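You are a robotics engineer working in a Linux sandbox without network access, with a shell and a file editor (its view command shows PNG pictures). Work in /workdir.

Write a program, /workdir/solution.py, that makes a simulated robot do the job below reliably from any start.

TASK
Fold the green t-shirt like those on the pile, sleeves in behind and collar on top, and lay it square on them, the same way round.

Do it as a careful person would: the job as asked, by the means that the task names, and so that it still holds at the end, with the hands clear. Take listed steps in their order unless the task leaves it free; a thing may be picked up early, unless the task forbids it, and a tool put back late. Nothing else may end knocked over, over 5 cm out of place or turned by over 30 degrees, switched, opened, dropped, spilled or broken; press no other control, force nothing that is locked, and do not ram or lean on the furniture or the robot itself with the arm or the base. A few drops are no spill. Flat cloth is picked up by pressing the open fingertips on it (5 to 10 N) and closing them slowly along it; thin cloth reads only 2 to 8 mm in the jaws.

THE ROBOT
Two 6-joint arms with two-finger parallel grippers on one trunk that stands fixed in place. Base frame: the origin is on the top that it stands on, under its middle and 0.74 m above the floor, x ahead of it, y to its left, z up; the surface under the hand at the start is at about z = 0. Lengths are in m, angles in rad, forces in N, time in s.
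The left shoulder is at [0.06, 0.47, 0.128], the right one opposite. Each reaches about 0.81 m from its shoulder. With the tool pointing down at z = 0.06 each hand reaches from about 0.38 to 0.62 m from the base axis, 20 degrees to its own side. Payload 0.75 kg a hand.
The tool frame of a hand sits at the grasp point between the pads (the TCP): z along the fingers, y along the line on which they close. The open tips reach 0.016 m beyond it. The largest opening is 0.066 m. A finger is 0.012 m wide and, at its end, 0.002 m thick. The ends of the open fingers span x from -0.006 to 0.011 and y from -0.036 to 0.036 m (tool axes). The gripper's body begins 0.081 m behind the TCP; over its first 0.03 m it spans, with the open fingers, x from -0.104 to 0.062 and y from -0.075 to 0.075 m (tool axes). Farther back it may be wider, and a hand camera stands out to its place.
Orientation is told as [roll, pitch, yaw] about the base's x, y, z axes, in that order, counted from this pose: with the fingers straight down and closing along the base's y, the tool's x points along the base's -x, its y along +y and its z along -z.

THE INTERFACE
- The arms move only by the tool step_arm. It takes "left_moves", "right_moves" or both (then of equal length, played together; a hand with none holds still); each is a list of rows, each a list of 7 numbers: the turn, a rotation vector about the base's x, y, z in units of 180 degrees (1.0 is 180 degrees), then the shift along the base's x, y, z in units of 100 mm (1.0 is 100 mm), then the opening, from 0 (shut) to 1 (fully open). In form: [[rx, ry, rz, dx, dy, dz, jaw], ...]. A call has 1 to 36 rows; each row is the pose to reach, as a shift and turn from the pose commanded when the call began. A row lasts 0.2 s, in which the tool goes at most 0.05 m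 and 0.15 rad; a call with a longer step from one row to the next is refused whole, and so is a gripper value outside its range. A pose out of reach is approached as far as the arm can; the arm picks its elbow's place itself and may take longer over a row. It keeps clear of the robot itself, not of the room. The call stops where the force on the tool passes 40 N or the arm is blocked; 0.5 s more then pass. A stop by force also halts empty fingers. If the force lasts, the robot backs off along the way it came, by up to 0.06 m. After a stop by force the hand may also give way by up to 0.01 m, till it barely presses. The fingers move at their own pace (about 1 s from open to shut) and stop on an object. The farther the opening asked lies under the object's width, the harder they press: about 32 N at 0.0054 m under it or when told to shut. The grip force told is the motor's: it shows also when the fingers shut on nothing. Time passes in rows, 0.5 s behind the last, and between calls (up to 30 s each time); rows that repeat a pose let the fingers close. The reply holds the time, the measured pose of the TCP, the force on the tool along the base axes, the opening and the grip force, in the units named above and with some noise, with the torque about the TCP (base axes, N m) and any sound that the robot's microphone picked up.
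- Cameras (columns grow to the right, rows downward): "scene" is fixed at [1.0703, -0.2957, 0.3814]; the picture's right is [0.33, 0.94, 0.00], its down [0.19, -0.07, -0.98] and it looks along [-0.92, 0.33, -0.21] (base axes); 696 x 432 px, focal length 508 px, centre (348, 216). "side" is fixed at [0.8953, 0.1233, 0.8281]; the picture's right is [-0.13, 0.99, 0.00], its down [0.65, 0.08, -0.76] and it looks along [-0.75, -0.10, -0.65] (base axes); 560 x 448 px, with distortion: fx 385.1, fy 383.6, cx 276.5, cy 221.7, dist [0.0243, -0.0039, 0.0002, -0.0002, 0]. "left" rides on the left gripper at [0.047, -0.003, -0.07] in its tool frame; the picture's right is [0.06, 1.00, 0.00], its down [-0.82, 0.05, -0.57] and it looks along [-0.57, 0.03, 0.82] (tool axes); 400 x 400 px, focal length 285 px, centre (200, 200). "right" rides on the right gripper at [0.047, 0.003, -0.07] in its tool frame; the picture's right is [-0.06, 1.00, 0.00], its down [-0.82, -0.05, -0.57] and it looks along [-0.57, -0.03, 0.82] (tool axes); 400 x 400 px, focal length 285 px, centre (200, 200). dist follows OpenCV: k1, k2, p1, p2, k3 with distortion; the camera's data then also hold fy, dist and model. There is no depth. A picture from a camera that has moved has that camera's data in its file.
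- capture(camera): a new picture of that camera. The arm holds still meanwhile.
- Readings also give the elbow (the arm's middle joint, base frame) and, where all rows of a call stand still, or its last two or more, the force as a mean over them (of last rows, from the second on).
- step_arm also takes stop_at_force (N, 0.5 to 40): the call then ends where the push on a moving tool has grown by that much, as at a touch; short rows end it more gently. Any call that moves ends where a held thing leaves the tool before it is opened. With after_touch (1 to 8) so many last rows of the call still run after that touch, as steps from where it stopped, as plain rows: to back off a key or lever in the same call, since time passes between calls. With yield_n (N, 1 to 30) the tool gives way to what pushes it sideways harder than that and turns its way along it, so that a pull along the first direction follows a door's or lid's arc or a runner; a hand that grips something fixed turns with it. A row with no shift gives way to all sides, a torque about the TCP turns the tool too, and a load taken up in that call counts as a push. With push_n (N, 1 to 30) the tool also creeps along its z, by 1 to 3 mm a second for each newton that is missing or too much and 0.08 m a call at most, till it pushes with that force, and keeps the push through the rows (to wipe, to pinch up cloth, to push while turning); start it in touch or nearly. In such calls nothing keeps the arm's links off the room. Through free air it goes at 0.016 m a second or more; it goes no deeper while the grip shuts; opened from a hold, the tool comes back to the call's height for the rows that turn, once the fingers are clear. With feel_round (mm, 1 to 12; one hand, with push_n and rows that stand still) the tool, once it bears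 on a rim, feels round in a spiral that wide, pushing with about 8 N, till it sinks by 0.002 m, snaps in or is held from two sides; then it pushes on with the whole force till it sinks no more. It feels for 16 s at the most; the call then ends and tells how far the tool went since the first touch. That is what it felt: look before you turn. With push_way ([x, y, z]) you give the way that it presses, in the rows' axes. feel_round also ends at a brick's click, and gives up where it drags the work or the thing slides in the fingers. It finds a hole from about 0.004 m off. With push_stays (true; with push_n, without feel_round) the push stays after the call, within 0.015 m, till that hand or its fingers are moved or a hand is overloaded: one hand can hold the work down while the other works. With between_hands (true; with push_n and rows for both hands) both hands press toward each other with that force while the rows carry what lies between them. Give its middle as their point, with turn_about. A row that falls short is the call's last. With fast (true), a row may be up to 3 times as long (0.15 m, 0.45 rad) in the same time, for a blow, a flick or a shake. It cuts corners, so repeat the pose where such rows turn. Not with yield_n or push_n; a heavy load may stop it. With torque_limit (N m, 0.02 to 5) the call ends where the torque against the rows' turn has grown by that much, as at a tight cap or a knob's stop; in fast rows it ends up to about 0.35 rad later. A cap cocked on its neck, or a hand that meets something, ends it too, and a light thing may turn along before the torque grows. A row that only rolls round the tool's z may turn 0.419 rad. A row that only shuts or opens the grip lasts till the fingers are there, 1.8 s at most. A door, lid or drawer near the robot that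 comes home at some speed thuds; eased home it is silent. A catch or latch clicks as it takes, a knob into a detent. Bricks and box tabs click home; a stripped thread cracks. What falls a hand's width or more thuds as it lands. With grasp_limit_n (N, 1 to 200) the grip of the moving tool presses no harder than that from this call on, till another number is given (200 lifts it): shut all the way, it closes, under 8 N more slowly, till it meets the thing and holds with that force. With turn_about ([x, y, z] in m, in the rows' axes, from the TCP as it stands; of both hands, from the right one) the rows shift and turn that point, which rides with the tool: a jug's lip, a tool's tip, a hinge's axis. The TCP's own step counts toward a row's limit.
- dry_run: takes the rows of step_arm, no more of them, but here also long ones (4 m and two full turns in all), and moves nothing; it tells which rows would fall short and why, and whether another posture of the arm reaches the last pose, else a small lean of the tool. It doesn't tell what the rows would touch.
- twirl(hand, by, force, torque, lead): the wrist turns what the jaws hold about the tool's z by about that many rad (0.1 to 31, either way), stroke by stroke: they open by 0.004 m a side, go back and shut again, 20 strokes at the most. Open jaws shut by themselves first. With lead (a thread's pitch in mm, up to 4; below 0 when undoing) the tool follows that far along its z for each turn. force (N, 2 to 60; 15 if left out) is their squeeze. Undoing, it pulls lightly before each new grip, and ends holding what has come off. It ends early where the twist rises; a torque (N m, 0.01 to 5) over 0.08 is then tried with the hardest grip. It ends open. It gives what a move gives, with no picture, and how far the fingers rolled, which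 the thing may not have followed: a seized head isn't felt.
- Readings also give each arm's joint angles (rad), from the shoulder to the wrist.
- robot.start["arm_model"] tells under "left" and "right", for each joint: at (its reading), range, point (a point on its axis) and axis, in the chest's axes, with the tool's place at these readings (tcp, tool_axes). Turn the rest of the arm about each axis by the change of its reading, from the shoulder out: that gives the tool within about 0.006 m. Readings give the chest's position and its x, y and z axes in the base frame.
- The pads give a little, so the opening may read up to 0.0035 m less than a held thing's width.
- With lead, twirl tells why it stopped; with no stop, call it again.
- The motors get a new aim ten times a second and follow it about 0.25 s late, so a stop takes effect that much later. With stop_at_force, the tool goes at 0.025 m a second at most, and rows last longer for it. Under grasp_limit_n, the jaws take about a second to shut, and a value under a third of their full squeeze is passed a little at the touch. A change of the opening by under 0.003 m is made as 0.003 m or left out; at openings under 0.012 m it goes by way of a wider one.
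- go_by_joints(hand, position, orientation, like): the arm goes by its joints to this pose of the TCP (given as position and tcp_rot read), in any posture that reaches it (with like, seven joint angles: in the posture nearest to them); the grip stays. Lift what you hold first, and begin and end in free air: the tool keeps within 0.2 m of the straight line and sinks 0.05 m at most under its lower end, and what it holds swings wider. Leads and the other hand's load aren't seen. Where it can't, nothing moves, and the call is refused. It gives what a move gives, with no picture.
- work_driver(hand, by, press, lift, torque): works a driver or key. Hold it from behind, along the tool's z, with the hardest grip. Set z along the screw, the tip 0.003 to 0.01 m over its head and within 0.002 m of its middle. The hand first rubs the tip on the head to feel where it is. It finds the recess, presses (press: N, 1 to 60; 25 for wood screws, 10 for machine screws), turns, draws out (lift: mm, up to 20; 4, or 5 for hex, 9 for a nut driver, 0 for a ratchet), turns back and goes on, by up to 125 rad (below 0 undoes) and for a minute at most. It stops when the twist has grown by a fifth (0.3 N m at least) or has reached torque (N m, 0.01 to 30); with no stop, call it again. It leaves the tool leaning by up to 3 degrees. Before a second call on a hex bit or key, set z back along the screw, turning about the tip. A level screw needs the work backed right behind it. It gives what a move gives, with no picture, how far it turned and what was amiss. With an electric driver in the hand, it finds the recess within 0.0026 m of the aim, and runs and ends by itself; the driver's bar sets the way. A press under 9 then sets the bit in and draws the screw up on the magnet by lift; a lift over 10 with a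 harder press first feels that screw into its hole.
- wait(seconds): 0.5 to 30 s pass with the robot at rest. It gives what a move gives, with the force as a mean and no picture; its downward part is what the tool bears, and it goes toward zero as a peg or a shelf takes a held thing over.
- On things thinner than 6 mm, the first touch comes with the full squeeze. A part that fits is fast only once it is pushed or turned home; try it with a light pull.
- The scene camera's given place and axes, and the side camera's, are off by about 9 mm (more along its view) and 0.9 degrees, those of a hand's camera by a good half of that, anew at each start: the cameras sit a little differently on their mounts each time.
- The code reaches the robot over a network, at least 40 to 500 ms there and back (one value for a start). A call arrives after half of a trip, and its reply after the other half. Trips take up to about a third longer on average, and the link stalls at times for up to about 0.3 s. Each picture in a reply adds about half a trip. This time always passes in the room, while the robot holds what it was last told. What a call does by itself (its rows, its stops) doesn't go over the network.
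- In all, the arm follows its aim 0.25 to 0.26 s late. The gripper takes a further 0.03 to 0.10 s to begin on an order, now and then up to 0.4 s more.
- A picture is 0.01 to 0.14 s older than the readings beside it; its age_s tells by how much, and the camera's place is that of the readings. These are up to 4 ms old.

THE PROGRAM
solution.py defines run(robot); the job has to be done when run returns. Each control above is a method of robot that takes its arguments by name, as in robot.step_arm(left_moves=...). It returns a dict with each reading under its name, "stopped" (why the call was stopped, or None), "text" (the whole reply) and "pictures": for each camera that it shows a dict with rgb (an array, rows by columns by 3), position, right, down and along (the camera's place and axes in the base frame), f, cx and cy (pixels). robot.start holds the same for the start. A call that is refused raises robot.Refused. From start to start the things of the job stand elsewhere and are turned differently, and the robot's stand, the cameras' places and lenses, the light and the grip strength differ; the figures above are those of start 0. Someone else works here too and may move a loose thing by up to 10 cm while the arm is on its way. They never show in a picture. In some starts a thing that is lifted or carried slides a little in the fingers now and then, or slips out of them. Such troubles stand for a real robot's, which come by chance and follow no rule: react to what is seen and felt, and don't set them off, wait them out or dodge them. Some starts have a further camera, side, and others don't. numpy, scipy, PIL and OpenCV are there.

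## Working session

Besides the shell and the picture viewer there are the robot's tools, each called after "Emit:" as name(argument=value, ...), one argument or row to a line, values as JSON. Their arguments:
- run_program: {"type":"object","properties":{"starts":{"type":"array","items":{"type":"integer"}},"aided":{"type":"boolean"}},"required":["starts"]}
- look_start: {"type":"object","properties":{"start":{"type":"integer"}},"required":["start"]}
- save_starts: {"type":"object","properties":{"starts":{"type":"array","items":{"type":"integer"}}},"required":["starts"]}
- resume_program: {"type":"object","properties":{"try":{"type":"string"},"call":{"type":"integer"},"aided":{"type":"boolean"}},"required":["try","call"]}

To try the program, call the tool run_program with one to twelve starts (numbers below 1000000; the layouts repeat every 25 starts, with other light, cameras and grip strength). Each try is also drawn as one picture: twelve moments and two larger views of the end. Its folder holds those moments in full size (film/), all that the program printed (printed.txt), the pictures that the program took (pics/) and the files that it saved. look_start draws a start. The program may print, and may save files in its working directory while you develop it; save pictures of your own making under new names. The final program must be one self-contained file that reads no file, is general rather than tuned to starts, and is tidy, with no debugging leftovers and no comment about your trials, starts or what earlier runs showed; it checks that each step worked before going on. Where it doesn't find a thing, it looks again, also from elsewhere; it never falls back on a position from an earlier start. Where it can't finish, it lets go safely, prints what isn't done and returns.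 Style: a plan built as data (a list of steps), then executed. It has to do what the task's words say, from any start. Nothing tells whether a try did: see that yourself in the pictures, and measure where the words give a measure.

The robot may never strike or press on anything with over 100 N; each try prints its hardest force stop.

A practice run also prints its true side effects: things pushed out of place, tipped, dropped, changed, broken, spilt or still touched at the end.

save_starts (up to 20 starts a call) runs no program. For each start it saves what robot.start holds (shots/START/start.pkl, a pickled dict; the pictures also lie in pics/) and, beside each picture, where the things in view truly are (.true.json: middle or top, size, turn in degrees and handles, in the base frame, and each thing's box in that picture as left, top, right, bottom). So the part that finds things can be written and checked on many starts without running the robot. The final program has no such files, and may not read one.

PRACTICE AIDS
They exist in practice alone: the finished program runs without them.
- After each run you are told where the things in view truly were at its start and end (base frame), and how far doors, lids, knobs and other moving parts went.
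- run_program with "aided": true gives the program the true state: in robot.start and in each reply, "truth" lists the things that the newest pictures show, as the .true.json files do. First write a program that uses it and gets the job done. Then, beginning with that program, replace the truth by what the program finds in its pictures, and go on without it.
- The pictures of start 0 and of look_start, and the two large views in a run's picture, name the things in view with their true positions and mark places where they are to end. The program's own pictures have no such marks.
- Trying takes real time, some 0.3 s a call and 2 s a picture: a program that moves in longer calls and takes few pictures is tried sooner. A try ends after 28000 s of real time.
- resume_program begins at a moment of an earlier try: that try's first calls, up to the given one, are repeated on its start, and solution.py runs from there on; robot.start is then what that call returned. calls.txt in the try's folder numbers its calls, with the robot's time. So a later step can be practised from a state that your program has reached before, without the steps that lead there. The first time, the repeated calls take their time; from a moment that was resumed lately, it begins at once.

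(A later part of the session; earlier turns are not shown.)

```bash
cd /workdir && cat src/g_pile.py src/h_unfold.py
```

```text
# ---------------------------------------------------------- sliding the pile
# Only one arm reaches the pile where it stands, and it takes two to lay a folded shirt on it. So the pile is
# pushed between the arms and back again. Its place is a vector: x, y and the heading of its collar end.

# The fingers taper, so that their edge is plumb at the first of these leans. They rise a little as they push:
# sinking, they would wedge the pile against the table.
PUSH_LEANS, PUSH_HEIGHTS = (0.28, 0.36, 0.2, 0.44, 0.12, 0.52, 0.04, -0.04), (0.005, 0.009, 0.014)
PUSH_LENGTHS = (0.03, 0.06, 0.1, 0.14, 0.17, 0.2, 0.23, 0.28, 0.34, 0.42)
PUSH_BENDS = (0.0, -0.6, 0.6, -1.3, 1.3, -2.1, 2.1, -3.0, 3.0)
SPIN_ARM, RUN_UP, PUSH_SCATTER = 0.112, 0.035, np.array([0.014, 0.018, 0.12])
# A push on the face with this inward heading (in the pile's axes), along an arc of this chord and this turn.
Push = namedtuple("Push", "inward length spin")
POLE = np.zeros(2)
FIXTURES = np.array([centre + radius * towards(a) for a in np.arange(0, 6.28, 0.2) for centre, radius in
                     ((POLE, 0.06), (SHOULDER["left"][:2], 0.115), (SHOULDER["right"][:2], 0.115))])


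def see_pile(rig, views, stacked, rough=None):
    """The pile's place, and its footprint. Its collar end is the one away from the print, if not roughly known."""
    pile = search(rig, views, *((PILE_HEIGHT + 0.016, (GREEN, ORANGE)) if stacked else (PILE_HEIGHT - 0.004, (ORANGE,))))
    if not 0.6 < pile.area / (4 * PILE_HALF.prod()) < 1.6 or rough is None and pile.emblem_area < 0.0004:
        raise Trouble("cannot make out the pile")
    return pile.box(heading(pile.centre - pile.emblem.mean(0)) if rough is None else rough)[0], pile


def follow_pile(job, expected):
    job.pile = see_pile(job.rig, [overlook(job.rig, expected[:2])], job.stacked, expected[2])[0]


def push_spot(push):
    """Where on its face two fingertips make the pile follow that arc, in the pile's axes; None if nowhere."""
    face, offset = round(push.inward / (math.pi / 2)) % 4, -SPIN_ARM ** 2 * push.spin / push.length
    if abs(offset) > (0.012 if face == 2 else 0.042):  # the collar end has the collar in the way
        return None
    return np.array([-PILE_HALF[face % 2], offset]) @ axes_2d(push.inward)


def pushed(place, push, share=1.0):
    """The place after that share of the push."""
    chord = push.length * share * np.sinc(share * push.spin / math.tau) / np.sinc(push.spin / math.tau)
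    return place + np.r_[chord * towards(place[2] + push.inward + share * push.spin / 2), share * push.spin]


def push_to(place, xy):
    way = heading(xy - place[:2]) - place[2]
    inward = round(way / (math.pi / 2)) * math.pi / 2
    return Push(inward, max(norm(xy - place[:2]), 1e-6), 2 * (way - inward))


def clearance(place, obstacles):
    return (np.abs(within(place, obstacles)) - PILE_HALF).max(1).min()


def push_pose(hand, xy, z, way, yaw):
    """Open fingers that lean that way with their front edge at xy, if the hand gets there with its body clear."""
    if norm(xy - SHOULDER[hand][:2]) < 0.7:
        for lean in PUSH_LEANS:
            pose = fingertips(at(xy + 0.04 * (lean - PUSH_LEANS[0]) * way, z), lean * way, yaw, MAX_GAP)
            if (lean < 0.4 or towards(yaw) @ way > 0) and reachable(hand, pose):
                return pose
    return None


def push_track(start, push, obstacles, hands):
    """The hand, the poses (with a run-up) and the last direction of a push; None if it is blocked or out of reach."""
    places = [pushed(start, push, share) for share in np.r_[0.0, np.linspace(0, 1, 3 + int(push.length / 0.05))]]
    ways = np.array([place[2] + push.inward for place in places])
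    tips = [place[:2] + push_spot(push) @ axes_2d(place[2]) for place in places]
    tips[0] = tips[0] - RUN_UP * towards(ways[0])
    if (min(clearance(place, obstacles) for place in places) < min(0.01, clearance(start, obstacles) - 0.002)
            or np.linalg.norm(obstacles - tips[0], axis=1).min() < 0.05 or min(norm(tip - POLE) for tip in tips) < 0.16):
        return None
    heights = np.r_[PUSH_HEIGHTS[0], np.linspace(*PUSH_HEIGHTS[1:], len(tips) - 1)]
    for hand in sorted(hands, key=lambda h: norm(tips[0] - SHOULDER[h][:2])):
        yaws = ways - ways[0] + nearest_yaw(ways[0], outward(hand, (tips[0] + tips[-1]) / 2))
        poses = [push_pose(hand, *stop) for stop in zip(tips, heights, map(towards, ways), yaws)]
        if all(pose is not None for pose in poses):
            return hand, poses, towards(ways[-1])
    return None


def offset_of(places, goal):
    offsets = places - goal
    offsets[..., 2] = wrap(offsets[..., 2])
    return np.abs(offsets)


def first_push(start, goal, slack, obstacles, hands):
    """The first push on the cheapest route found to within `slack` of the goal, or None."""
    def possible(pushes):
        return [(push, pushed(np.zeros(3), push)) for push in pushes if push_spot(push) is not None]

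    ends = [goal[:2] + 0.95 * slack[:2] * corner for corner in itertools.product((0, -0.5, 0.5, -1, 1), (0, -1, 1))]
    steps = possible(Push(face * math.pi / 2, length, bend * length)
                     for face, length, bend in itertools.product(range(4), PUSH_LENGTHS, PUSH_BENDS))
    queue, visited, order = [(0.0, 0, 0.0, start, start, [])], set(), itertools.count(1)
    while queue and len(visited) < 1200:
        _, _, cost, before, place, route = heapq.heappop(queue)
        cell, arrived = tuple(np.round(place / (0.02, 0.02, 0.1))), np.all(offset_of(place, goal) < slack)
        if cell in visited and not arrived or route and not push_track(before, route[-1], obstacles, hands):
            continue
        if arrived:
            return route[0]
        visited.add(cell)
        pushes, moves = zip(*possible(push_to(place, end) for end in ends), *steps)
        stops = place + np.array(moves) @ rot_z(place[2]).T
        costs, left = cost + 0.25 + np.abs(pushes) @ (0.0, 1.0, 0.3), offset_of(stops, goal)
        guesses = costs + 2.5 * np.hypot(*left[:, :2].T) + 0.4 * left[:, 2] + 0.3 * np.any(left > slack, axis=1)
        for guess, spent, stop, push in zip(guesses, costs, stops, pushes):
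            heapq.heappush(queue, (guess, next(order), spent, place, stop, route + [push]))
    return None


def shove(rig, hand, poses, way):
    """One push; where the fingers are held up on the way, it just ends there."""
    park(rig, other(hand))
    rise(rig, [hand], 0.19)
    rig.move({hand: [changed(poses[0], z=0.21), changed(poses[0], z=0.055)]}, (QUICK, STEADY))
    rig.move({hand: poses[:1]}, SLOW)
    rig.play(rig.rows({hand: poses[1:]}, 0.02), loaded=True)
    clear = changed(rig.aim[hand], rig.aim[hand][:2] - RUN_UP * way, rig.aim[hand][Z] + 0.01)
    rig.move({hand: [clear, changed(clear, z=0.19)]})


def slide_pile(job, goal, slack, obstacles):
    """Push the pile until it is seen within `slack` of the goal, give or take the scatter of a push."""
    hands = free_hands(job.rig)
    for pushes in range(12):
        scatters = ((offset_of(job.pile, goal) - slack) / PUSH_SCATTER).max()
        push = first_push(job.pile, goal, slack, obstacles, hands) if scatters > 1 + 0.05 * pushes else None
        if push is None:
            return job.demand(scatters < 1.7, "found no way to slide the pile", 0)
        job.pile_moved = True
        shove(job.rig, *push_track(job.pile, push, obstacles, hands))
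        follow_pile(job, pushed(job.pile, push))
    raise Trouble("the pile does not go where it is pushed")


def send_pile_home(job, obstacles=FIXTURES):
    """Slide the pile to where it stood, erring away from the arm's base."""
    goal = job.pile_home.copy()
    while clearance(goal, FIXTURES) < 0.013:
        goal[:2] += 0.002 * unit(goal[:2] - SHOULDER[nearest(HANDS, goal[:2])][:2])
    slide_pile(job, goal, np.array([0.008, 0.004, 0.14]), obstacles)
    job.pile_moved = False


# ----------------------------------------------------- laying the shirt flat

ALONG_X, ALONG_Y = np.eye(2)
BITE, HEM_HOLD, HEM_MISFIT, TANGLED, ROUNDS = 0.018, 0.288, 0.155, 0.066, 18
FRONT, UNKNOWN, BACK = 1, 0, -1
TRAIL_VIEW = ((0.22, 0.18, 0.45), (0.32, 0.0), 0.0)
# The two ways to lay the shirt down between the arms: the x of its hem, and the way up its body.
LAYS = ((0.145, ALONG_X), (0.59, -ALONG_X))
# Tracks of the fingertips. For shaking: x and height. For laying: distance from where the hem is to end, and height.
SHAKE_OUT = [(0.5, 0.51), (0.38, 0.41)] * 2 + [(0.63, 0.43)] * 2 + [(0.46, 0.285), (0.32, 0.145), (0.22, 0.02)]
TURN_OVER = [(0.05, 0.47)] * 2 + [(0.2, 0.315), (0.34, 0.185), (0.44, 0.285)]
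LAY_DOWN = [(0.46, 0.47)] * 3 + [(0.29, 0.305), (0.14, 0.145), (0.04, 0.02), (0.0, 0.011)]


def hoist_and_drag(rig, hand):
    """Shake the shirt from one hand and draw it over the table, so that its lowest point trails; returns the way."""
    start, end = np.array([0.175, -0.07 * SIDE[hand]]), np.array([0.495, 0.165 * SIDE[hand]])
    top, dip, middle, low = (upright(at(xy, z), rig.aim[hand][YAW]) for xy, z in (
        (start, 0.58), (start, 0.36), (0.6 * start + 0.4 * end, 0.5), (end, 0.18)))
    rig.move({hand: [changed(rig.aim[hand], z=0.15), top, dip, top, dip, top, top, middle, low]},
             [STEADY, BRISK] + [QUICK] * 4 + [STEADY] * 3)
    return unit(end - start)


def spread(job):
    """Stretch the shirt between both hands, shake it out and lay it down toward the robot."""
    bar, middle = Bar(job.rig, ALONG_Y), np.array([0.39, job.lane])
    bar.width = min(bar.width, 0.4)
    bar.hoist(middle, 0.49)
    while bar.width < 0.52 and bar.tension() < 4.5:
        bar.width += 0.025
        bar.go([(middle, 0.49)], STEADY)
    bar.width = norm(np.subtract(*bar.ends()))
    bar.go([(np.array([x, middle[1]]), z) for x, z in SHAKE_OUT], [QUICK] * 4 + [BRISK] * 2 + [0.045] * 3)


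def spread_by_ends(job, shirt, scores, hoists, depth):
    """Hang the shirt from the best-scoring point of its outline and then from whatever hangs lowest, so many times
    in all, which finds two ends of it; then spread it by them."""
    rig = job.rig
    point, inward = shirt.tip(scores - 3 * np.maximum(0, 0.17 - shirt.outline[:, 0]))
    for count in range(1, hoists + 3):
        hand, pose = best_pinch(point + (depth if count == 1 else BITE) * inward, inward, 0.048)
        pinch(rig, {hand: pose})
        way, free = hoist_and_drag(rig, hand), other(hand)
        rig.move({free: [view_pose(free, *TRAIL_VIEW)] * 2}, QUICK)
        trail = Footprint([rig.look(free)])
        if not trail.found:
            raise Trouble("lost sight of the shirt")
        point, inward = trail.tip(-trail.outline @ way)
        pose = pinch_pose(free, point + BITE * inward, inward, 0.045)[1]
        if count >= hoists and pose is not None and norm(point - rig.aim[hand][:2]) > 0.22:
            pinch(rig, {free: pose})
            return spread(job)
        release(rig)
    raise Trouble("found no two ends of the shirt")


def spread_again(job, shirt):
    """Spread the shirt by what hung lowest the last time and the point farthest from that."""
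    lowest = shirt.tip(shirt.outline[:, 0])
    tips = [lowest, shirt.tip(np.linalg.norm(shirt.outline - lowest[0], axis=1))]
    options = [(math.inf, None)]
    for pair in (tips, tips[::-1]):
        span = pair[0][0] - pair[1][0]
        spin = wrap(heading(ALONG_Y) - heading(span))
        costs, poses = zip(*(pinch_pose(hand, point + BITE * inward, inward, 0.045, to_turn=spin)
                             for hand, (point, inward) in zip(HANDS, pair)))
        if span[1] > -0.05 and norm(span) > 0.22:
            options.append((sum(costs) + abs(spin), poses))
    poses = min(options, key=lambda option: option[0])[1]
    if poses is None:
        raise Trouble("the ends of the shirt are out of reach")
    pinch(job.rig, dict(zip(HANDS, poses)))
    spread(job)


def hem_hold(corners, up, face):
    """The best way to take the hem's corners so that the shirt comes to lie face up: the poses, the lay, and whether
    that turns the shirt over; or None."""
    options = [(math.inf, None)]
    for pair, lay in itertools.product((corners, corners[::-1]), LAYS):
        span = pair[0] - pair[1]
        spin = wrap(heading(ALONG_Y) - heading(span))
        flips = bool(towards(heading(up) + spin) @ lay[1] < 0)
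        ways = [unit(up - SIDE[hand] * unit(span)) for hand in HANDS]
        costs, poses = zip(*(pinch_pose(hand, corner + 0.016 * way, way, 0.04, 0.0, spin + flips * mirror_twist(way, span))
                             for hand, corner, way in zip(HANDS, pair, ways)))
        if span[1] > -0.08 and abs(spin) < 2.3 and norm(span) > 0.2 and flips == (face != FRONT):
            options.append((sum(costs) + 0.5 * abs(spin), (dict(zip(HANDS, poses)), lay, flips)))
    return min(options, key=lambda option: option[0])[1]


def lay_by_hem(job, poses, lay, flips):
    """Let the shirt hang from the corners of its hem, and lay it down collar first."""
    pinch(job.rig, poses)
    hem, up, hem_line = np.array([lay[0], job.lane]), lay[1], poses["left"][:2] - poses["right"][:2]
    bar = Bar(job.rig, ALONG_Y, [flips * mirror_twist(jaw_line(poses[hand]), hem_line) for hand in HANDS])
    bar.width = HEM_HOLD
    stops = [(hem + distance * up, z) for distance, z in (LAY_DOWN if flips else TURN_OVER + LAY_DOWN)]
    bar.hoist(hem + 0.25 * up, 0.47)
    bar.go(stops, [BRISK] + [STEADY] * (len(stops) - 1))
    let_go(job.rig, {hand: 0.025 * SIDE[hand] * ALONG_Y - 0.035 * up for hand in HANDS}, 0.04)


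def face_of(layout):
    """Which side of the body is up. A print right at the far end from the hem is on a part that has flopped over."""
    if layout.shirt.emblem_area < 0.0006:
        return BACK if layout.length > 0.33 else UNKNOWN
    return FRONT if within(layout.place, layout.shirt.emblem.mean(0))[0] < -0.06 else BACK


def lay_flat(job):
    """Work the shirt open until it lies flat and face up between the arms."""
    spreads = lays = misses = 0
    for _ in range(ROUNDS):
        job.check_time()
        shirt = job.shirt()
        layout, (corners, up, misfit) = flat_layout(shirt), shirt.hem()
        if face_of(layout) == FRONT and layout.is_open() and abs(layout.up[0]) > 0.95:
            return
        hold = hem_hold(corners, up, face_of(layout))
        try:
            if hold and misfit < HEM_MISFIT and shirt.area > TANGLED and lays < 5:
                spreads, lays = 0, lays + (1 if layout.length > 0.33 or spreads else 2)
                lay_by_hem(job, *hold)
            elif spreads % 3 and shirt.area > TANGLED:
                spreads += 1
                spread_again(job, shirt)
            elif spreads:
                spreads = 1
                spread_by_ends(job, shirt, shirt.outline[:, 0], 1, BITE)
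            else:
                spreads, lays = 1, 0
                heaped = shirt.area < TANGLED  # a heap's outline looks wider than it is
                reach = np.linalg.norm(shirt.outline - shirt.centre, axis=1)
                spread_by_ends(job, shirt, reach, 1 + heaped, BITE * (1 + heaped + min(misses, 2)))
            misses = 0
        except Trouble as trouble:
            spreads, misses = 0, misses + isinstance(trouble, Miss)
        release(job.rig)
    raise Trouble("could not get the shirt to lie flat")
```

```bash
cd /workdir && cat src/i_fold.py src/j_plan.py
```

```text
# ------------------------------------------------------- folding and stacking
# Both folds are made in the air: the shirt hangs from the two ends of a crease, and is laid down so that what is
# beyond the crease comes to lie behind the front. First the lower half goes behind, then both sides with the sleeves.
# From then on one hand keeps hold of the loose layers at the collar end, until the shirt lies well on the pile; the
# other, on the pile's side, lets go of the lower end to push and to look.

HALF_LENGTH, PRINT_DEPTH = 0.222, 0.152
EDGE_HOLD, FOLD_HOLD, SHOULDER_HOLD = 0.012, 0.014, 0.028
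# How far from the shirt's middle the inner fingertips come down for the side crease, at the collar end and at the lower
# end. The first grip at the lower end lies farther out, because each new grip of a crease takes some cloth in.
FIRST_GRIPS, NEXT_GRIP = (0.073, 0.081), 0.068
PARKING = np.array([0.592, 0.0])
MEETING, MEETING_SLACK = np.array([0.328, 0.035, 0.25]), np.array([0.012, 0.02, 0.4])
# Tracks of the fingertips: how far toward the held crease from the middle of where the shirt is to lie, how high
# over it, and how much the fingers lean back. The side fold goes out to lay the far side down, and returns over it.
HALF_TRACK = np.array([(-0.14, 0.285, 0.0), (-0.14, 0.225, 0.0), (-0.02, 0.11, 0.1), (0.07, 0.03, 0.4),
                       (0.108, 0.016, 0.4)])
SIDE_TRACK = np.array([(0.046, 0.365, 0.3), (0.046, 0.335, 0.3), (-0.084, 0.195, 0.6), (-0.119, 0.185, 0.7),
                       (-0.033, 0.11, 0.35), (0.048, 0.03, 0.3), (0.078, 0.02, 0.3)])
# How far off the pile's edges the shirt may lie after the first lay, the second and so on; and at the very end.
STACK_SLACKS, FINAL_SLACK = (0.014, 0.016, 0.018, 0.021), 0.022


def pinch_crease(rig, spots, gaps, level, stations):
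    """Pinch the ends of a crease with the free hands, closing across it, with room in the wrists to take it to each
    station: a place, and the way from the right hand to the left one there. Hands that are close lean toward each
    other to keep their bodies apart; more so where they face each other with their bulky sides."""
    span, yaws = spots["left"] - spots["right"], {}
    spins = np.unwrap([heading(span)] + [heading(line) for _, line in stations]) - heading(span)
    for hand in HANDS:
        outs = np.array([outward(hand, place) for place in [spots[hand]] + [place for place, _ in stations]])
        yaws[hand] = outs[0] + wrap(heading(SIDE[hand] * span) - outs[0])
        if np.abs(yaws[hand] + spins - outs).max() > 2.75:
            yaws[hand] = outs[0] + wrap(heading(-SIDE[hand] * span) - outs[0])
        if hand not in free_hands(rig):
            yaws[hand] = rig.aim[hand][YAW]
    inward = {hand: SIDE[hand] * towards(yaws[hand]) @ span < 0 for hand in HANDS}
    slants = {hand: (norm(span) < 0.22) * (0.15 + 0.2 * inward[hand] + 0.12 * all(inward.values())) for hand in HANDS}
    poses = {}
    for hand in free_hands(rig):
        away, tip = towards(outward(hand, spots[hand])), at(spots[hand], level + 0.004)
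        options = ((fingertips(tip, tilt * away - slant * SIDE[hand] * unit(span), yaws[hand], gaps[hand]), slant)
                   for tilt in (0.0, 0.12, 0.24, 0.36)
                   for slant in slants[hand] + np.array([0, -0.05, 0.1, -0.1, 0.2, 0.3]))
        poses[hand], slants[hand] = next((option for option in options if reachable(hand, option[0])), (None, 0.0))
    pinch(rig, poses)
    return Bar(rig, stations[0][1], slants=slants.values())


def lay_crease(bar, level, middle, way, track):
    """Hoist the cloth, turn it in the air and lay it down about this middle, with the held crease on `way`'s side."""
    stops = [(middle + along * way, level + z, 1.0, -lean * way) for along, z, lean in track]
    start, top = stops[0][:2]
    lift = [(bar.middle, bar.rig.aim["left"][Z] + 0.05, 0.0)]
    if abs(bar.spin) > 0.5:
        lift += [(bar.middle + share * (start - bar.middle), top, share) for share in (0.0, 0.33, 0.67)]
    bar.width += 0.012
    bar.go(lift + stops[:1], STEADY)
    bar.go(stops[1:], [STEADY] * (len(stops) - 4) + [GENTLE] * 3)


def fold_in_half(job):
    """Take the side seams at mid-height, and lay the shirt down on its own lower half."""
    layout = flat_layout(job.shirt())
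    job.demand(layout.is_open() and face_of(layout) == FRONT, "the shirt no longer lies flat", 0)
    job.facing = ALONG_X * np.sign(layout.up[0])
    u = 0.4 * (within(layout.place, layout.shirt.emblem.mean(0))[0] + PRINT_DEPTH) - HALF_LENGTH
    spots = {layout.hand(side): layout.point(u, side * (layout.edge(side, u) - EDGE_HOLD)) for side in (1, -1)}
    middle = np.array([0.315, 0.0]) - 0.04 * job.side * left_of(job.facing)
    bar = pinch_crease(job.rig, spots, dict.fromkeys(HANDS, 0.04), 0.0, [(middle, ALONG_Y)])
    lay_crease(bar, 0.0, middle, -job.facing, HALF_TRACK)
    let_go(job.rig, {hand: -0.035 * job.facing for hand in HANDS}, 0.035)


def roles(job):
    """The hand for the collar end, and the one for the lower end."""
    return HANDS if job.side > 0 else HANDS[::-1]


def take_side_crease(job, layout, grips, level, stations):
    """Pinch the ends of the crease that has one side and its sleeve beyond it."""
    rig, side, spots, gaps = job.rig, job.side, {}, {}
    line = side * min(PILE_HALF[1], layout.edge(side, -layout.length / 2) - 0.025)
    for hand, u, grip in zip(roles(job), (layout.top(line) - SHOULDER_HOLD, layout.bottom(line) + FOLD_HOLD), grips):
        inner = min(grip, layout.edge(side, u) - 0.022)
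        gaps[hand] = min(0.048, layout.edge(side, u) + EDGE_HOLD - inner)
        spot = layout.point(u, side * (inner + gaps[hand] / 2))
        spots[hand] = spot if hand in free_hands(rig) else tip_of(rig.where(hand))[:2]
    return pinch_crease(rig, spots, gaps, level, stations)


def lay_folded(job, bar, middle, level, track):
    """Lay the shirt down from its side crease with both sides behind it, and free the hand at its lower end."""
    job.facing, way = job.side * bar.line, left_of(bar.line)
    lay_crease(bar, level, middle + (FOLD_HOLD + (bar.width - job.length) / 2) * job.facing, way, track)
    let_go(job.rig, {roles(job)[1]: 0.035 * way}, 0.035)


def fold_sides(job):
    """Fold the sides and sleeves behind, and put the shirt down beyond where the pile is to come."""
    layout = half_layout(job.shirt(0.01), job.facing)
    job.demand(layout.shirt.emblem_area > 0.001, "the shirt's front is not on top", 0)
    job.demand(abs(layout.length - 2 * PILE_HALF[0]) < 0.022, "the shirt is not folded at the right length", 3)
    job.demand(min(layout.edge(side, 0.03 - layout.length) for side in (1, -1)) > 0.13, "a side is rolled in", 3)
    job.length = layout.length
    bar = take_side_crease(job, layout, FIRST_GRIPS, 0.0, [(PARKING, ALONG_Y), (MEETING[:2], ALONG_X)])
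    lay_folded(job, bar, PARKING, 0.0, np.maximum(SIDE_TRACK, (-0.113, 0.0, 0.0)))


def fetch_pile(job):
    """Slide the pile to the middle between the arms, where both hands reach over it."""
    follow_pile(job, job.pile)
    if not job.pile_moved:
        job.pile_home = job.pile
    parked = PARKING + np.array(list(itertools.product((-0.105, -0.04, 0.025, 0.09), np.linspace(-0.125, 0.125, 15))))
    goal = MEETING + (0.0, 0.0, math.pi * (job.side < 0))
    slide_pile(job, goal, MEETING_SLACK, np.vstack([FIXTURES, parked]))


def see_parcel(job):
    """The axes of the folded shirt, where it is parked or on the pile."""
    xy, level = (job.pile[:2], PILE_HEIGHT) if job.stacked else (PARKING - (0.05, 0.0), 0.0)
    views = survey(job.rig) if len(free_hands(job.rig)) > 1 else [overlook(job.rig, xy)]
    return parcel_layout(search(job.rig, views, level + 0.016), job.facing)


def stack_errors(job, layout):
    """How far the shirt reaches beyond the pile's edges: rows for the collar end, the lower end, the side of the held
    crease and the other side; each near both of its corners, but for the one that a holding hand hides."""
    u, v = within(job.pile, layout.shirt.outline).T * [[1], [job.side]]
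    ends = [[(sign * u[np.abs(v - v.mean() - spot) < 0.008]).max(initial=0.0) - PILE_HALF[0] for spot in (0.05, -0.05)]
            for sign in (1, -1)]
    sides = [[(sign * v[np.abs(u - u.mean() - spot) < 0.008]).max(initial=0.0) - PILE_HALF[1] for spot in (0.07, -0.07)]
             for sign in (1, -1)]
    if len(free_hands(job.rig)) < 2:
        ends[0][0], sides[0][0] = ends[0][1], sides[0][1]
    return np.array(ends + sides)


def lies_square(job, layout, slack):
    """Whether edges and size are the pile's, the print is in the middle and nothing sticks out."""
    errors, (u, v) = stack_errors(job, layout), within(job.pile, layout.shirt.emblem.mean(0))
    sizes = errors.reshape(2, 4).sum(1) / 2
    beyond = (np.abs(within(job.pile, layout.shirt.outline)) - PILE_HALF).max()
    return max(beyond, abs(v), np.abs(np.r_[errors.ravel(), sizes]).max() - 0.003) < slack and u < 0


def stack(job):
    """Lay the shirt on the pile, and lay it anew, allowing for how it came to lie, until it lies square."""
    up = towards(job.pile[2])
    middle, track, grips, layout = job.pile[:2].copy(), SIDE_TRACK.copy(), np.full(2, NEXT_GRIP), see_parcel(job)
    for slack in STACK_SLACKS:
        job.check_time()
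        free = free_hands(job.rig)
        try:
            bar = take_side_crease(job, layout, grips, PILE_HEIGHT * job.stacked, [(job.pile[:2], job.side * up)])
        except Miss:
            let_go(job.rig, {hand: np.zeros(2) for hand in free})
            layout = see_parcel(job)
            continue
        lay_folded(job, bar, middle, PILE_HEIGHT, track)
        job.stacked = True
        layout = see_parcel(job)
        _, lower, held, far = np.clip(stack_errors(job, layout), -0.02, 0.02)
        grips[1] += lower[1] - lower[0]
        middle += 0.5 * (lower[0] - job.length / 2 + PILE_HALF[0]) * up
        track[:, 0] += 0.25 * np.r_[[np.sum(2 * far + held)] * 4, [-held.sum()] * 3]
        if lies_square(job, layout, slack):
            let_go(job.rig, {roles(job)[0]: 0.035 * job.side * left_of(up)}, 0.035)
            layout = see_parcel(job)
            if lies_square(job, layout, FINAL_SLACK):
                return
    raise Trouble("the shirt does not lie square on the pile")


# ------------------------------------------------------------------- the job

TIME_LIMIT, MAX_SETBACKS = 2400.0, 8


class OutOfTime(Exception):
    """The job has taken too long."""


class Job:
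    """What the steps know and hand on to each other."""

    def __init__(self, robot):
        self.rig, self.setbacks, self.views = Rig(robot), 0, []
        self.pile = self.pile_home = self.side = self.lane = self.facing = self.length = self.seen = None
        self.pile_moved = self.stacked = False

    def shirt(self, z=0.006):
        """The shirt's footprint on the level z; the last pictures serve if the arms have not moved since."""
        fresh = self.seen is not None and self.seen[0] is self.rig.reading
        shirt = search(self.rig, self.seen[1] if fresh else survey(self.rig), z)
        self.seen = self.rig.reading, shirt.views
        return shirt

    def check_time(self):
        if self.rig.reading["t"] > TIME_LIMIT:
            raise OutOfTime("the time is up")

    def demand(self, holds, complaint, patience):
        """Insist on something; a matter of neatness only up to so many setbacks (0: always)."""
        if not holds and not 0 < patience <= self.setbacks:
            raise Trouble(complaint)


def calibrate_arms(job):
    job.views += tour(job.rig)
    error, matches = calibrate(job.views)
    job.demand(matches > 60, "too little to be seen for calibrating the arms", 1)
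    job.rig.set_error(error)
    for view in job.views:
        view.correct(error[view.hand])


def find_pile(job):
    """Find the pile, and choose the y at which the shirt can be laid out clear of it."""
    views, job.views = job.views or survey(job.rig), []
    job.pile, pile = see_pile(job.rig, views, False)
    job.pile_home, job.side = job.pile, -np.sign(job.pile[1])
    room = np.abs(pile.outline[pile.outline[:, 0] < 0.45, 1]).min(initial=1.0)
    job.lane = np.sign(job.pile[1]) * np.clip(room - 0.31, -0.04, 0.0)


def clear_lane(job):
    """Before another try at folding: the shirt comes off the pile, and the pile goes back to its place."""
    if not job.pile_moved:
        return
    job.check_time()
    rig, shirt = job.rig, job.shirt(0.03)
    if job.stacked or clearance(job.pile, shirt.outline) < 0.01:
        away = np.array([0.33, -0.25 * np.sign(job.pile_home[1])])
        point, inward = shirt.tip(-np.linalg.norm(shirt.outline - away, axis=1))
        spot = point + 0.02 * inward
        hand, pose = best_pinch(spot, inward, 0.045, PILE_HEIGHT * (clearance(job.pile, spot[None]) < 0))
        pinch(rig, {hand: pose})
        rig.move({hand: [upright(at(xy, z), pose[YAW]) for xy, z in ((spot, 0.5), (away, 0.55), (away, 0.15))]})
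        release(rig)
        shirt, job.stacked = job.shirt(), False
    follow_pile(job, job.pile)
    send_pile_home(job, np.vstack([FIXTURES, shirt.outline[::6]]))


def return_pile(job):
    if job.pile_moved:
        follow_pile(job, job.pile)
        send_pile_home(job)


def let_all_go(job):
    release(job.rig)


def clear_hands(job):
    park(job.rig, *HANDS)


Step = namedtuple("Step", "task action back_to")
PLAN = [
    Step("calibrate the arms", calibrate_arms, calibrate_arms),
    Step("find the pile", find_pile, find_pile),
    Step("clear the space between the arms", clear_lane, clear_lane),
    Step("lay the shirt flat, face up", lay_flat, clear_lane),
    Step("fold its lower half behind", fold_in_half, clear_lane),
    Step("fold its sides and sleeves behind", fold_sides, clear_lane),
    Step("slide the pile between the arms", fetch_pile, fetch_pile),
    Step("lay the shirt on the pile", stack, clear_lane),
    Step("slide the pile back to its place", return_pile, return_pile),
    Step("take the hands clear", clear_hands, clear_hands),
]
# What is done before giving up, so that nothing is left held or out of place.
WIND_UP = [let_all_go, return_pile, clear_hands]


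def attempt(job, action):
    """Do one action; returns what went wrong, if anything."""
    try:
        action(job)
    except (Trouble, OutOfTime, job.rig.robot.Refused) as trouble:
        return trouble
    return None


def execute(job):
    """Work through the plan, going back as it says after a setback; returns the steps that are left undone."""
    index = 0
    while index < len(PLAN) and job.setbacks <= MAX_SETBACKS:
        step = PLAN[index]
        trouble = attempt(job, step.action)
        if trouble is None:
            index += 1
            continue
        print(f"setback in '{step.task}': {trouble}")
        if isinstance(trouble, OutOfTime):
            break
        job.setbacks += 1
        attempt(job, let_all_go)
        if not isinstance(trouble, Miss):
            index = [earlier.action for earlier in PLAN].index(step.back_to)
    return PLAN[index:]


def run(robot):
    job = Job(robot)
    undone = execute(job)
    if undone:
        for action in WIND_UP:
            attempt(job, action)
    for step in undone:
        print("not done:", step.task)
```

```bash
cd /workdir && cat dev/mk.sh dev/e8.py dev/c1.py dev/harness.py dev/brief.sh; cat dev/lib.py; cat dev/t38.py dev/t37.py
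```

```text
#!/bin/bash
cd /workdir && cat src/[a-y]_*.py dev/harness.py "$@" > solution.py && python -c "import ast;ast.parse(open('solution.py').read())" && python -m pyflakes solution.py 2>/dev/null | grep -v "unused\|redefin" ; date
_run=run
def _lay(l): return f"L {l.length:.3f} up {heading(l.up):.2f} hem {l.hem} edges {np.array([l.edge(s,u) for u in (-0.12,-0.23,-0.32) for s in (1,-1)])} open {l.is_open()} face {face_of(l)}"
_shirt=Job.shirt
def shirt_(self,z=0.006):
    f=_shirt(self,z); c,up,m=f.hem(); print(f'SHIRT #{SPY.n} t={self.rig.reading["t"]} area {f.area:.3f} bee {f.emblem_area:.4f} misfit {m:.3f}',_lay(flat_layout(f))); tru(); return f
Job.shirt=shirt_
for n_ in 'spread_by_ends spread_again fold_in_half fold_sides fetch_pile stack return_pile clear_lane'.split(): traced(n_)
def _bee(l): return within(l.place,l.shirt.emblem.mean(0)) if l.shirt.emblem_area else None
traced('half_layout',lambda l,*a: print('HALF L %.3f'%l.length,l.place,'edges',np.array([l.edge(s,u) for u in (0.03-l.length,-0.1) for s in (1,-1)]),'top',np.array([l.top(v) for v in (0.095,-0.095)]),'bee',_bee(l)),tag=False)
traced('parcel_layout',lambda l,*a: print('PARCEL L %.3f'%l.length,l.place,'box',l.shirt.box(l.place[2]),'edges',np.array([l.edge(s,u) for u in (-0.045,0.03-l.length) for s in (1,-1)]),'bee',_bee(l)),tag=False)
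_se=stack_errors
traced('lies_square',lambda r,job,l,slack: (print('STACKERR',r,slack,(_se(job,l).ravel()*1000).round(0),'bee',within(job.pile,l.shirt.emblem.mean(0)),'beyond %.3f'%(np.abs(within(job.pile,l.shirt.outline))-PILE_HALF).max(),'pile',job.pile),slabs(),tru()),tag=False)
traced('pinch_crease',lambda bar,rig,*a: print('CREASE gaps',rig.gap('left'),rig.gap('right'),'width %.3f spin %.2f'%(bar.width,bar.spin),bar.slants),tag=False)
traced('lay_by_hem',lambda r,job,poses,lay,flips: print('HEMLAY',lay,flips))
traced('shove',lambda r,rig,hand,poses,way: print('PUSH',hand,'lean %.2f'%(poses[0][LEAN]@way),poses[0][:2],poses[-1][:2]))
def _sp(r,rig,views,st,rough=None): print('SEEN',r[0],'area %.4f'%r[1].area); slabs()
traced('see_pile',_sp)
for k_,s_ in enumerate(PLAN): PLAN[k_]=s_._replace(action=globals()[s_.action.__name__],back_to=globals()[s_.back_to.__name__]) if s_.action.__name__!='g' else s_
_demand=Job.demand
def demand(self,holds,complaint,patience):
    if not holds: print('DEMAND failed:',complaint)
    if GATES(complaint): _demand(self,holds,complaint,patience)
Job.demand=demand
_init=Job.__init__
def init(self,robot):
    global JOB
    _init(self,robot); JOB=self; prepare(self)
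Job.__init__=init
import traceback as _tb
SKIP=28
def prepare(job): pass
def run(robot):
    configure()
    try: _run(Spy(robot))
    except Exception: print('CRASH',_tb.format_exc())
    finally:
        print('END',JOB.rig.reading['t'],_time.time()-_W0); tru(); slabs(); dump(error=JOB.rig.error,skip=SKIP)
def GATES(c): return True
def configure():
    global TIME_LIMIT,MAX_SETBACKS
    TIME_LIMIT,MAX_SETBACKS=720,3

import time as _time, pickle as _pickle, builtins as _b, os as _os
np.set_printoptions(precision=3,suppress=True,linewidth=220)
_LOG=open('log.txt','w'); _W0=_time.time(); REC=[]
ST=int(re.findall(r'start(\d+)',_os.getcwd())[0]) if '_start' in _os.getcwd() else 0
def print(*a):
    _LOG.write(' '.join(str(x) for x in a)+'\n'); _LOG.flush()
class Spy:
    def __init__(s,robot):
        global SPY
        SPY=s; s._r=robot; s.start=robot.start; s.Refused=robot.Refused; s.n=0; s.rig=None; s.truth=robot.start.get('truth')
    def __getattr__(s,name):
        def call(**k):
            res=getattr(s._r,name)(**k); s.n+=1
            if res.get('truth'): s.truth=res['truth']
            e={a:b for a,b in res.items() if a not in('text','pictures')}; e.update(call=name,n=s.n,args={a:b for a,b in k.items() if 'moves' not in a}); REC.append(e)
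            if name!='capture':
                hs=[h for h in HANDS if h+'_moves' in k]
                print(f"  #{s.n} [{_time.time()-_W0:.0f}s t={res.get('t')}] rows={len(k[hs[0]+'_moves']) if hs else ''} {e['args']}",*[f"| {h[0]} {res[h+'_position']} F{res[h+'_force']} gap {res[h+'_finger_gap']}" for h in hs])
                extra=[l[:150] for l in res.get('text','').split('\n') if l and not l.startswith(('t:','left_','right_','chest','stops so far','left joints','right joints'))]
                if extra: print('      TEXT',extra)
            return res
        return call
    def shirt(s):
        t=[x for x in (s.truth or []) if 'green' in x['name']]
        return t[0] if t else None
def tru():
    t=SPY.shirt()
    if t: print('   TRUTH',t['own_corners'],t['neck'],t['lies_open'],t['top_z'])
def slabs(): print('   SLABS',[(x['centre'],x.get('yaw')) for x in SPY.truth or [] if 'folded' in x['name']])
VIEWS=[]; TAG=['']
_look=Rig.look
def _spy_look(self,hand):
    v=_look(self,hand); VIEWS.append(dict(n=self.robot.n,hand=hand,joints=v.joints,rgb=v.rgb,focal=v.focal,centre=v.centre,mount=v.mount,mount_axes=v.mount_axes,error=self.error[hand].copy(),truth=self.robot.truth,tag=TAG[0])); return v
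Rig.look=_spy_look
_play=Rig.play
def _spy_play(self,rows,loaded=False,**o):
    r=_play(self,rows,loaded,**o)
    if r: print('      ENDED',r)
    REC[-1]['aim']={h:rows[h][-1] for h in rows}; REC[-1]['where']={h:self.where(h) for h in HANDS}
    print('       off(mm)',*[f"{h[0]} {((self.where(h)-rows[h][-1])[:3]*1000).round(0)} aim {rows[h][-1]}" for h in rows])
    return r
Rig.play=_spy_play
def dump(**k): _pickle.dump(dict(rec=REC,views=VIEWS,**k),open('log.pkl','wb'))
def traced(name,after=None,tag=True):
    f=globals()[name]
    def g(*a,**k):
        print('>>',name,*[x for x in a if isinstance(x,(np.ndarray,float,int,str)) and np.size(x)<8])
        if tag: TAG[0]=name
        try: r=f(*a,**k)
        except Trouble as e:
            print('!!',name,repr(e)); raise
        if after: after(r,*a)
        return r
    globals()[name]=g
#!/bin/bash
# run number, starts
r=$1; shift
for s in "$@"; do echo "=== $s"; grep "^SHIRT\|^setback\|^not done\|^STACKERR\|^CREASE\|^HALF\|^END\|^CRASH\|^!!\|^DEMAND\|^>> spread\|^HEMLAY\|^>> fold\|^>> fetch\|^>> stack\|^>> return\|^SEEN\|^PUSH\|TEXT\|^NOTE" runs/0${r}_start$s/log.txt | sed 's/np.float64//g; s/ hem \[[^]]*\]//; s/ pile \[.*//; s/{.left.*//' | awk '$0!=p{print} {p=$0}' | cut -c1-170; done
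import pickle,glob,sys,json,re,os
for f in sorted(glob.glob('/workdir/src/[a-y]_*.py')): exec(open(f).read())
sys.path.insert(0,'/workdir/dev'); from mont import mont
np.set_printoptions(precision=3,suppress=True,linewidth=220)
def mkview(d,err=None):
    v=View.__new__(View); v.hand=d['hand']; v.joints=d['joints']; v.rgb=d['rgb']; v.focal=d['focal']; v.centre=d['centre']; v.mount=d['mount']; v.mount_axes=d['mount_axes']; v.truth=d['truth']; v.n=d['n']
    v.clear=np.full(v.rgb.shape[:2],255,np.uint8)
    for o in FINGER_OUTLINES: cv2.fillPoly(v.clear,[np.int32(np.array(o)*v.clear.shape[::-1])],0)
    return v.correct(d['error'] if err is None else err[v.hand])
def load(r): return pickle.load(open(f'{r}/log.pkl','rb'))
def runs(n): return sorted(glob.glob(f'/workdir/runs/{n:03d}_*'),key=lambda r:int(re.findall(r'start(\d+)',r)[0]))
def stno(r): return int(re.findall(r'start(\d+)',r)[0])
PILES={0:(0.307,0.483,91),1:(0.307,0.483,91),2:(0.293,-0.383,-89),3:(0.307,0.483,91),4:(0.407,0.483,91),5:(0.407,0.483,91),6:(0.559,0.407,46),7:(0.343,-0.433,-89),9:(0.559,0.407,46),11:(0.407,0.483,91),13:(0.549,-0.417,-44),15:(0.549,-0.417,-44),22:(0.549,-0.417,-44),24:(0.559,0.407,46)}
def rect(x,y,a,w=0.189,l=0.229):
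    return np.array([[-w,-l],[w,-l],[w,l],[-w,l]])/2@rot_z(math.radians(a))[:2,:2].T+[x,y]
def ortho(V,G=None,z=0.005,truth=True,flip=True):
    G=G or Grid((0.0,-0.42),(0.76,0.42),0.0015)
    acc=np.zeros(G.shape+(3,)); w=np.zeros(G.shape)
    for v in V:
        c,s=G.warp(v,z); d=cv2.distanceTransform(np.uint8(s),cv2.DIST_L2,3).clip(0,60)**4
        d=d*np.where(c.max(-1)<25,0.01,1)
        acc+=c*d[...,None]; w+=d
    im=(acc/np.maximum(w,1e-9)[...,None]).astype(np.uint8)[...,::-1].copy()
    t=[x for x in (V[-1].truth or []) if 'green' in x['name']]
    if t and truth:
        for k,p in enumerate(t[0]['own_corners']+[t[0]['neck']]):
            cv2.circle(im,np.int32(G.pixels(p[:2])),4,[(255,0,0),(255,128,0),(0,0,255),(255,0,255),(0,255,255)][k],-1)
    return im,G
def show(im): return cv2.rotate(im[::-1],cv2.ROTATE_90_COUNTERCLOCKWISE).copy()  # x up, y left
exec(open('/workdir/dev/lib.py').read())
def two(v):
    t=np.stack(tones(v.rgb),-1)[::4,::4][v.clear[::4,::4]>0]; t=t[t[:,2]>np.percentile(t[:,2],30)]
    m=np.median(t,0); return np.median(t[np.abs(t-m)[:,:2].max(1)<0.15],0)
def old(v):
    r,b,l=tones(v.rgb); warm = (r > -0.05) & (r < 0.33) & (b < -0.08) & (b > -0.55) & (l > 4.2)
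    return np.array([np.median(t[warm]) if warm.sum()>2000 else u for t,u in ((r,.12),(b,-.25),(l,5.1))])
for r in (26,27):
  for d in runs(r):
    V=[mkview(v) for v in load(d)['views']]
    for h in HANDS:
        A=np.array([two(v) for v in V if v.hand==h]); B=np.array([old(v) for v in V if v.hand==h])
        print(stno(d),h[0],len(A),'tour',np.median(A[:14],0),'range',A.min(0),A.max(0),'| old',np.median(B,0),B.min(0),B.max(0))
exec(open('/workdir/dev/lib.py').read())
d=load('/workdir/runs/027_start129'); V=[mkview(v) for v in d['views']]
ims=[]
for k in (1,2,14,16,18,20,22,24,28,29):
    v=V[k]; m=sort_colours(v.rgb); o=v.rgb[...,::-1].copy(); c=np.zeros_like(o)
    for mask,col in zip(m,[(0,200,0),(0,255,255),(0,100,255),(150,150,150)]): c[mask]=col
    ims+=[o,c]
    uv=v.project(np.array([[0.407+dx,0.483+dy,0.04] for dx,dy in ((0.09,0.07),(-0.06,0.07),(0.09,-0.07),(0.2,0))]))
    r,b,l=tones(v.rgb)
    warm = (r > -0.05) & (r < 0.33) & (b < -0.08) & (b > -0.55) & (l > 4.2)
    print(k,v.hand,'table',[round(float(np.median(t[warm])),2) for t in (r,b,l)],warm.sum(),[np.round([r[y,x],b[y,x],l[y,x]],2) for x,y in np.int32(uv) if 0<x<400 and 0<y<400])
mont(ims,'/workdir/tmp/a.jpg',290,6)
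```

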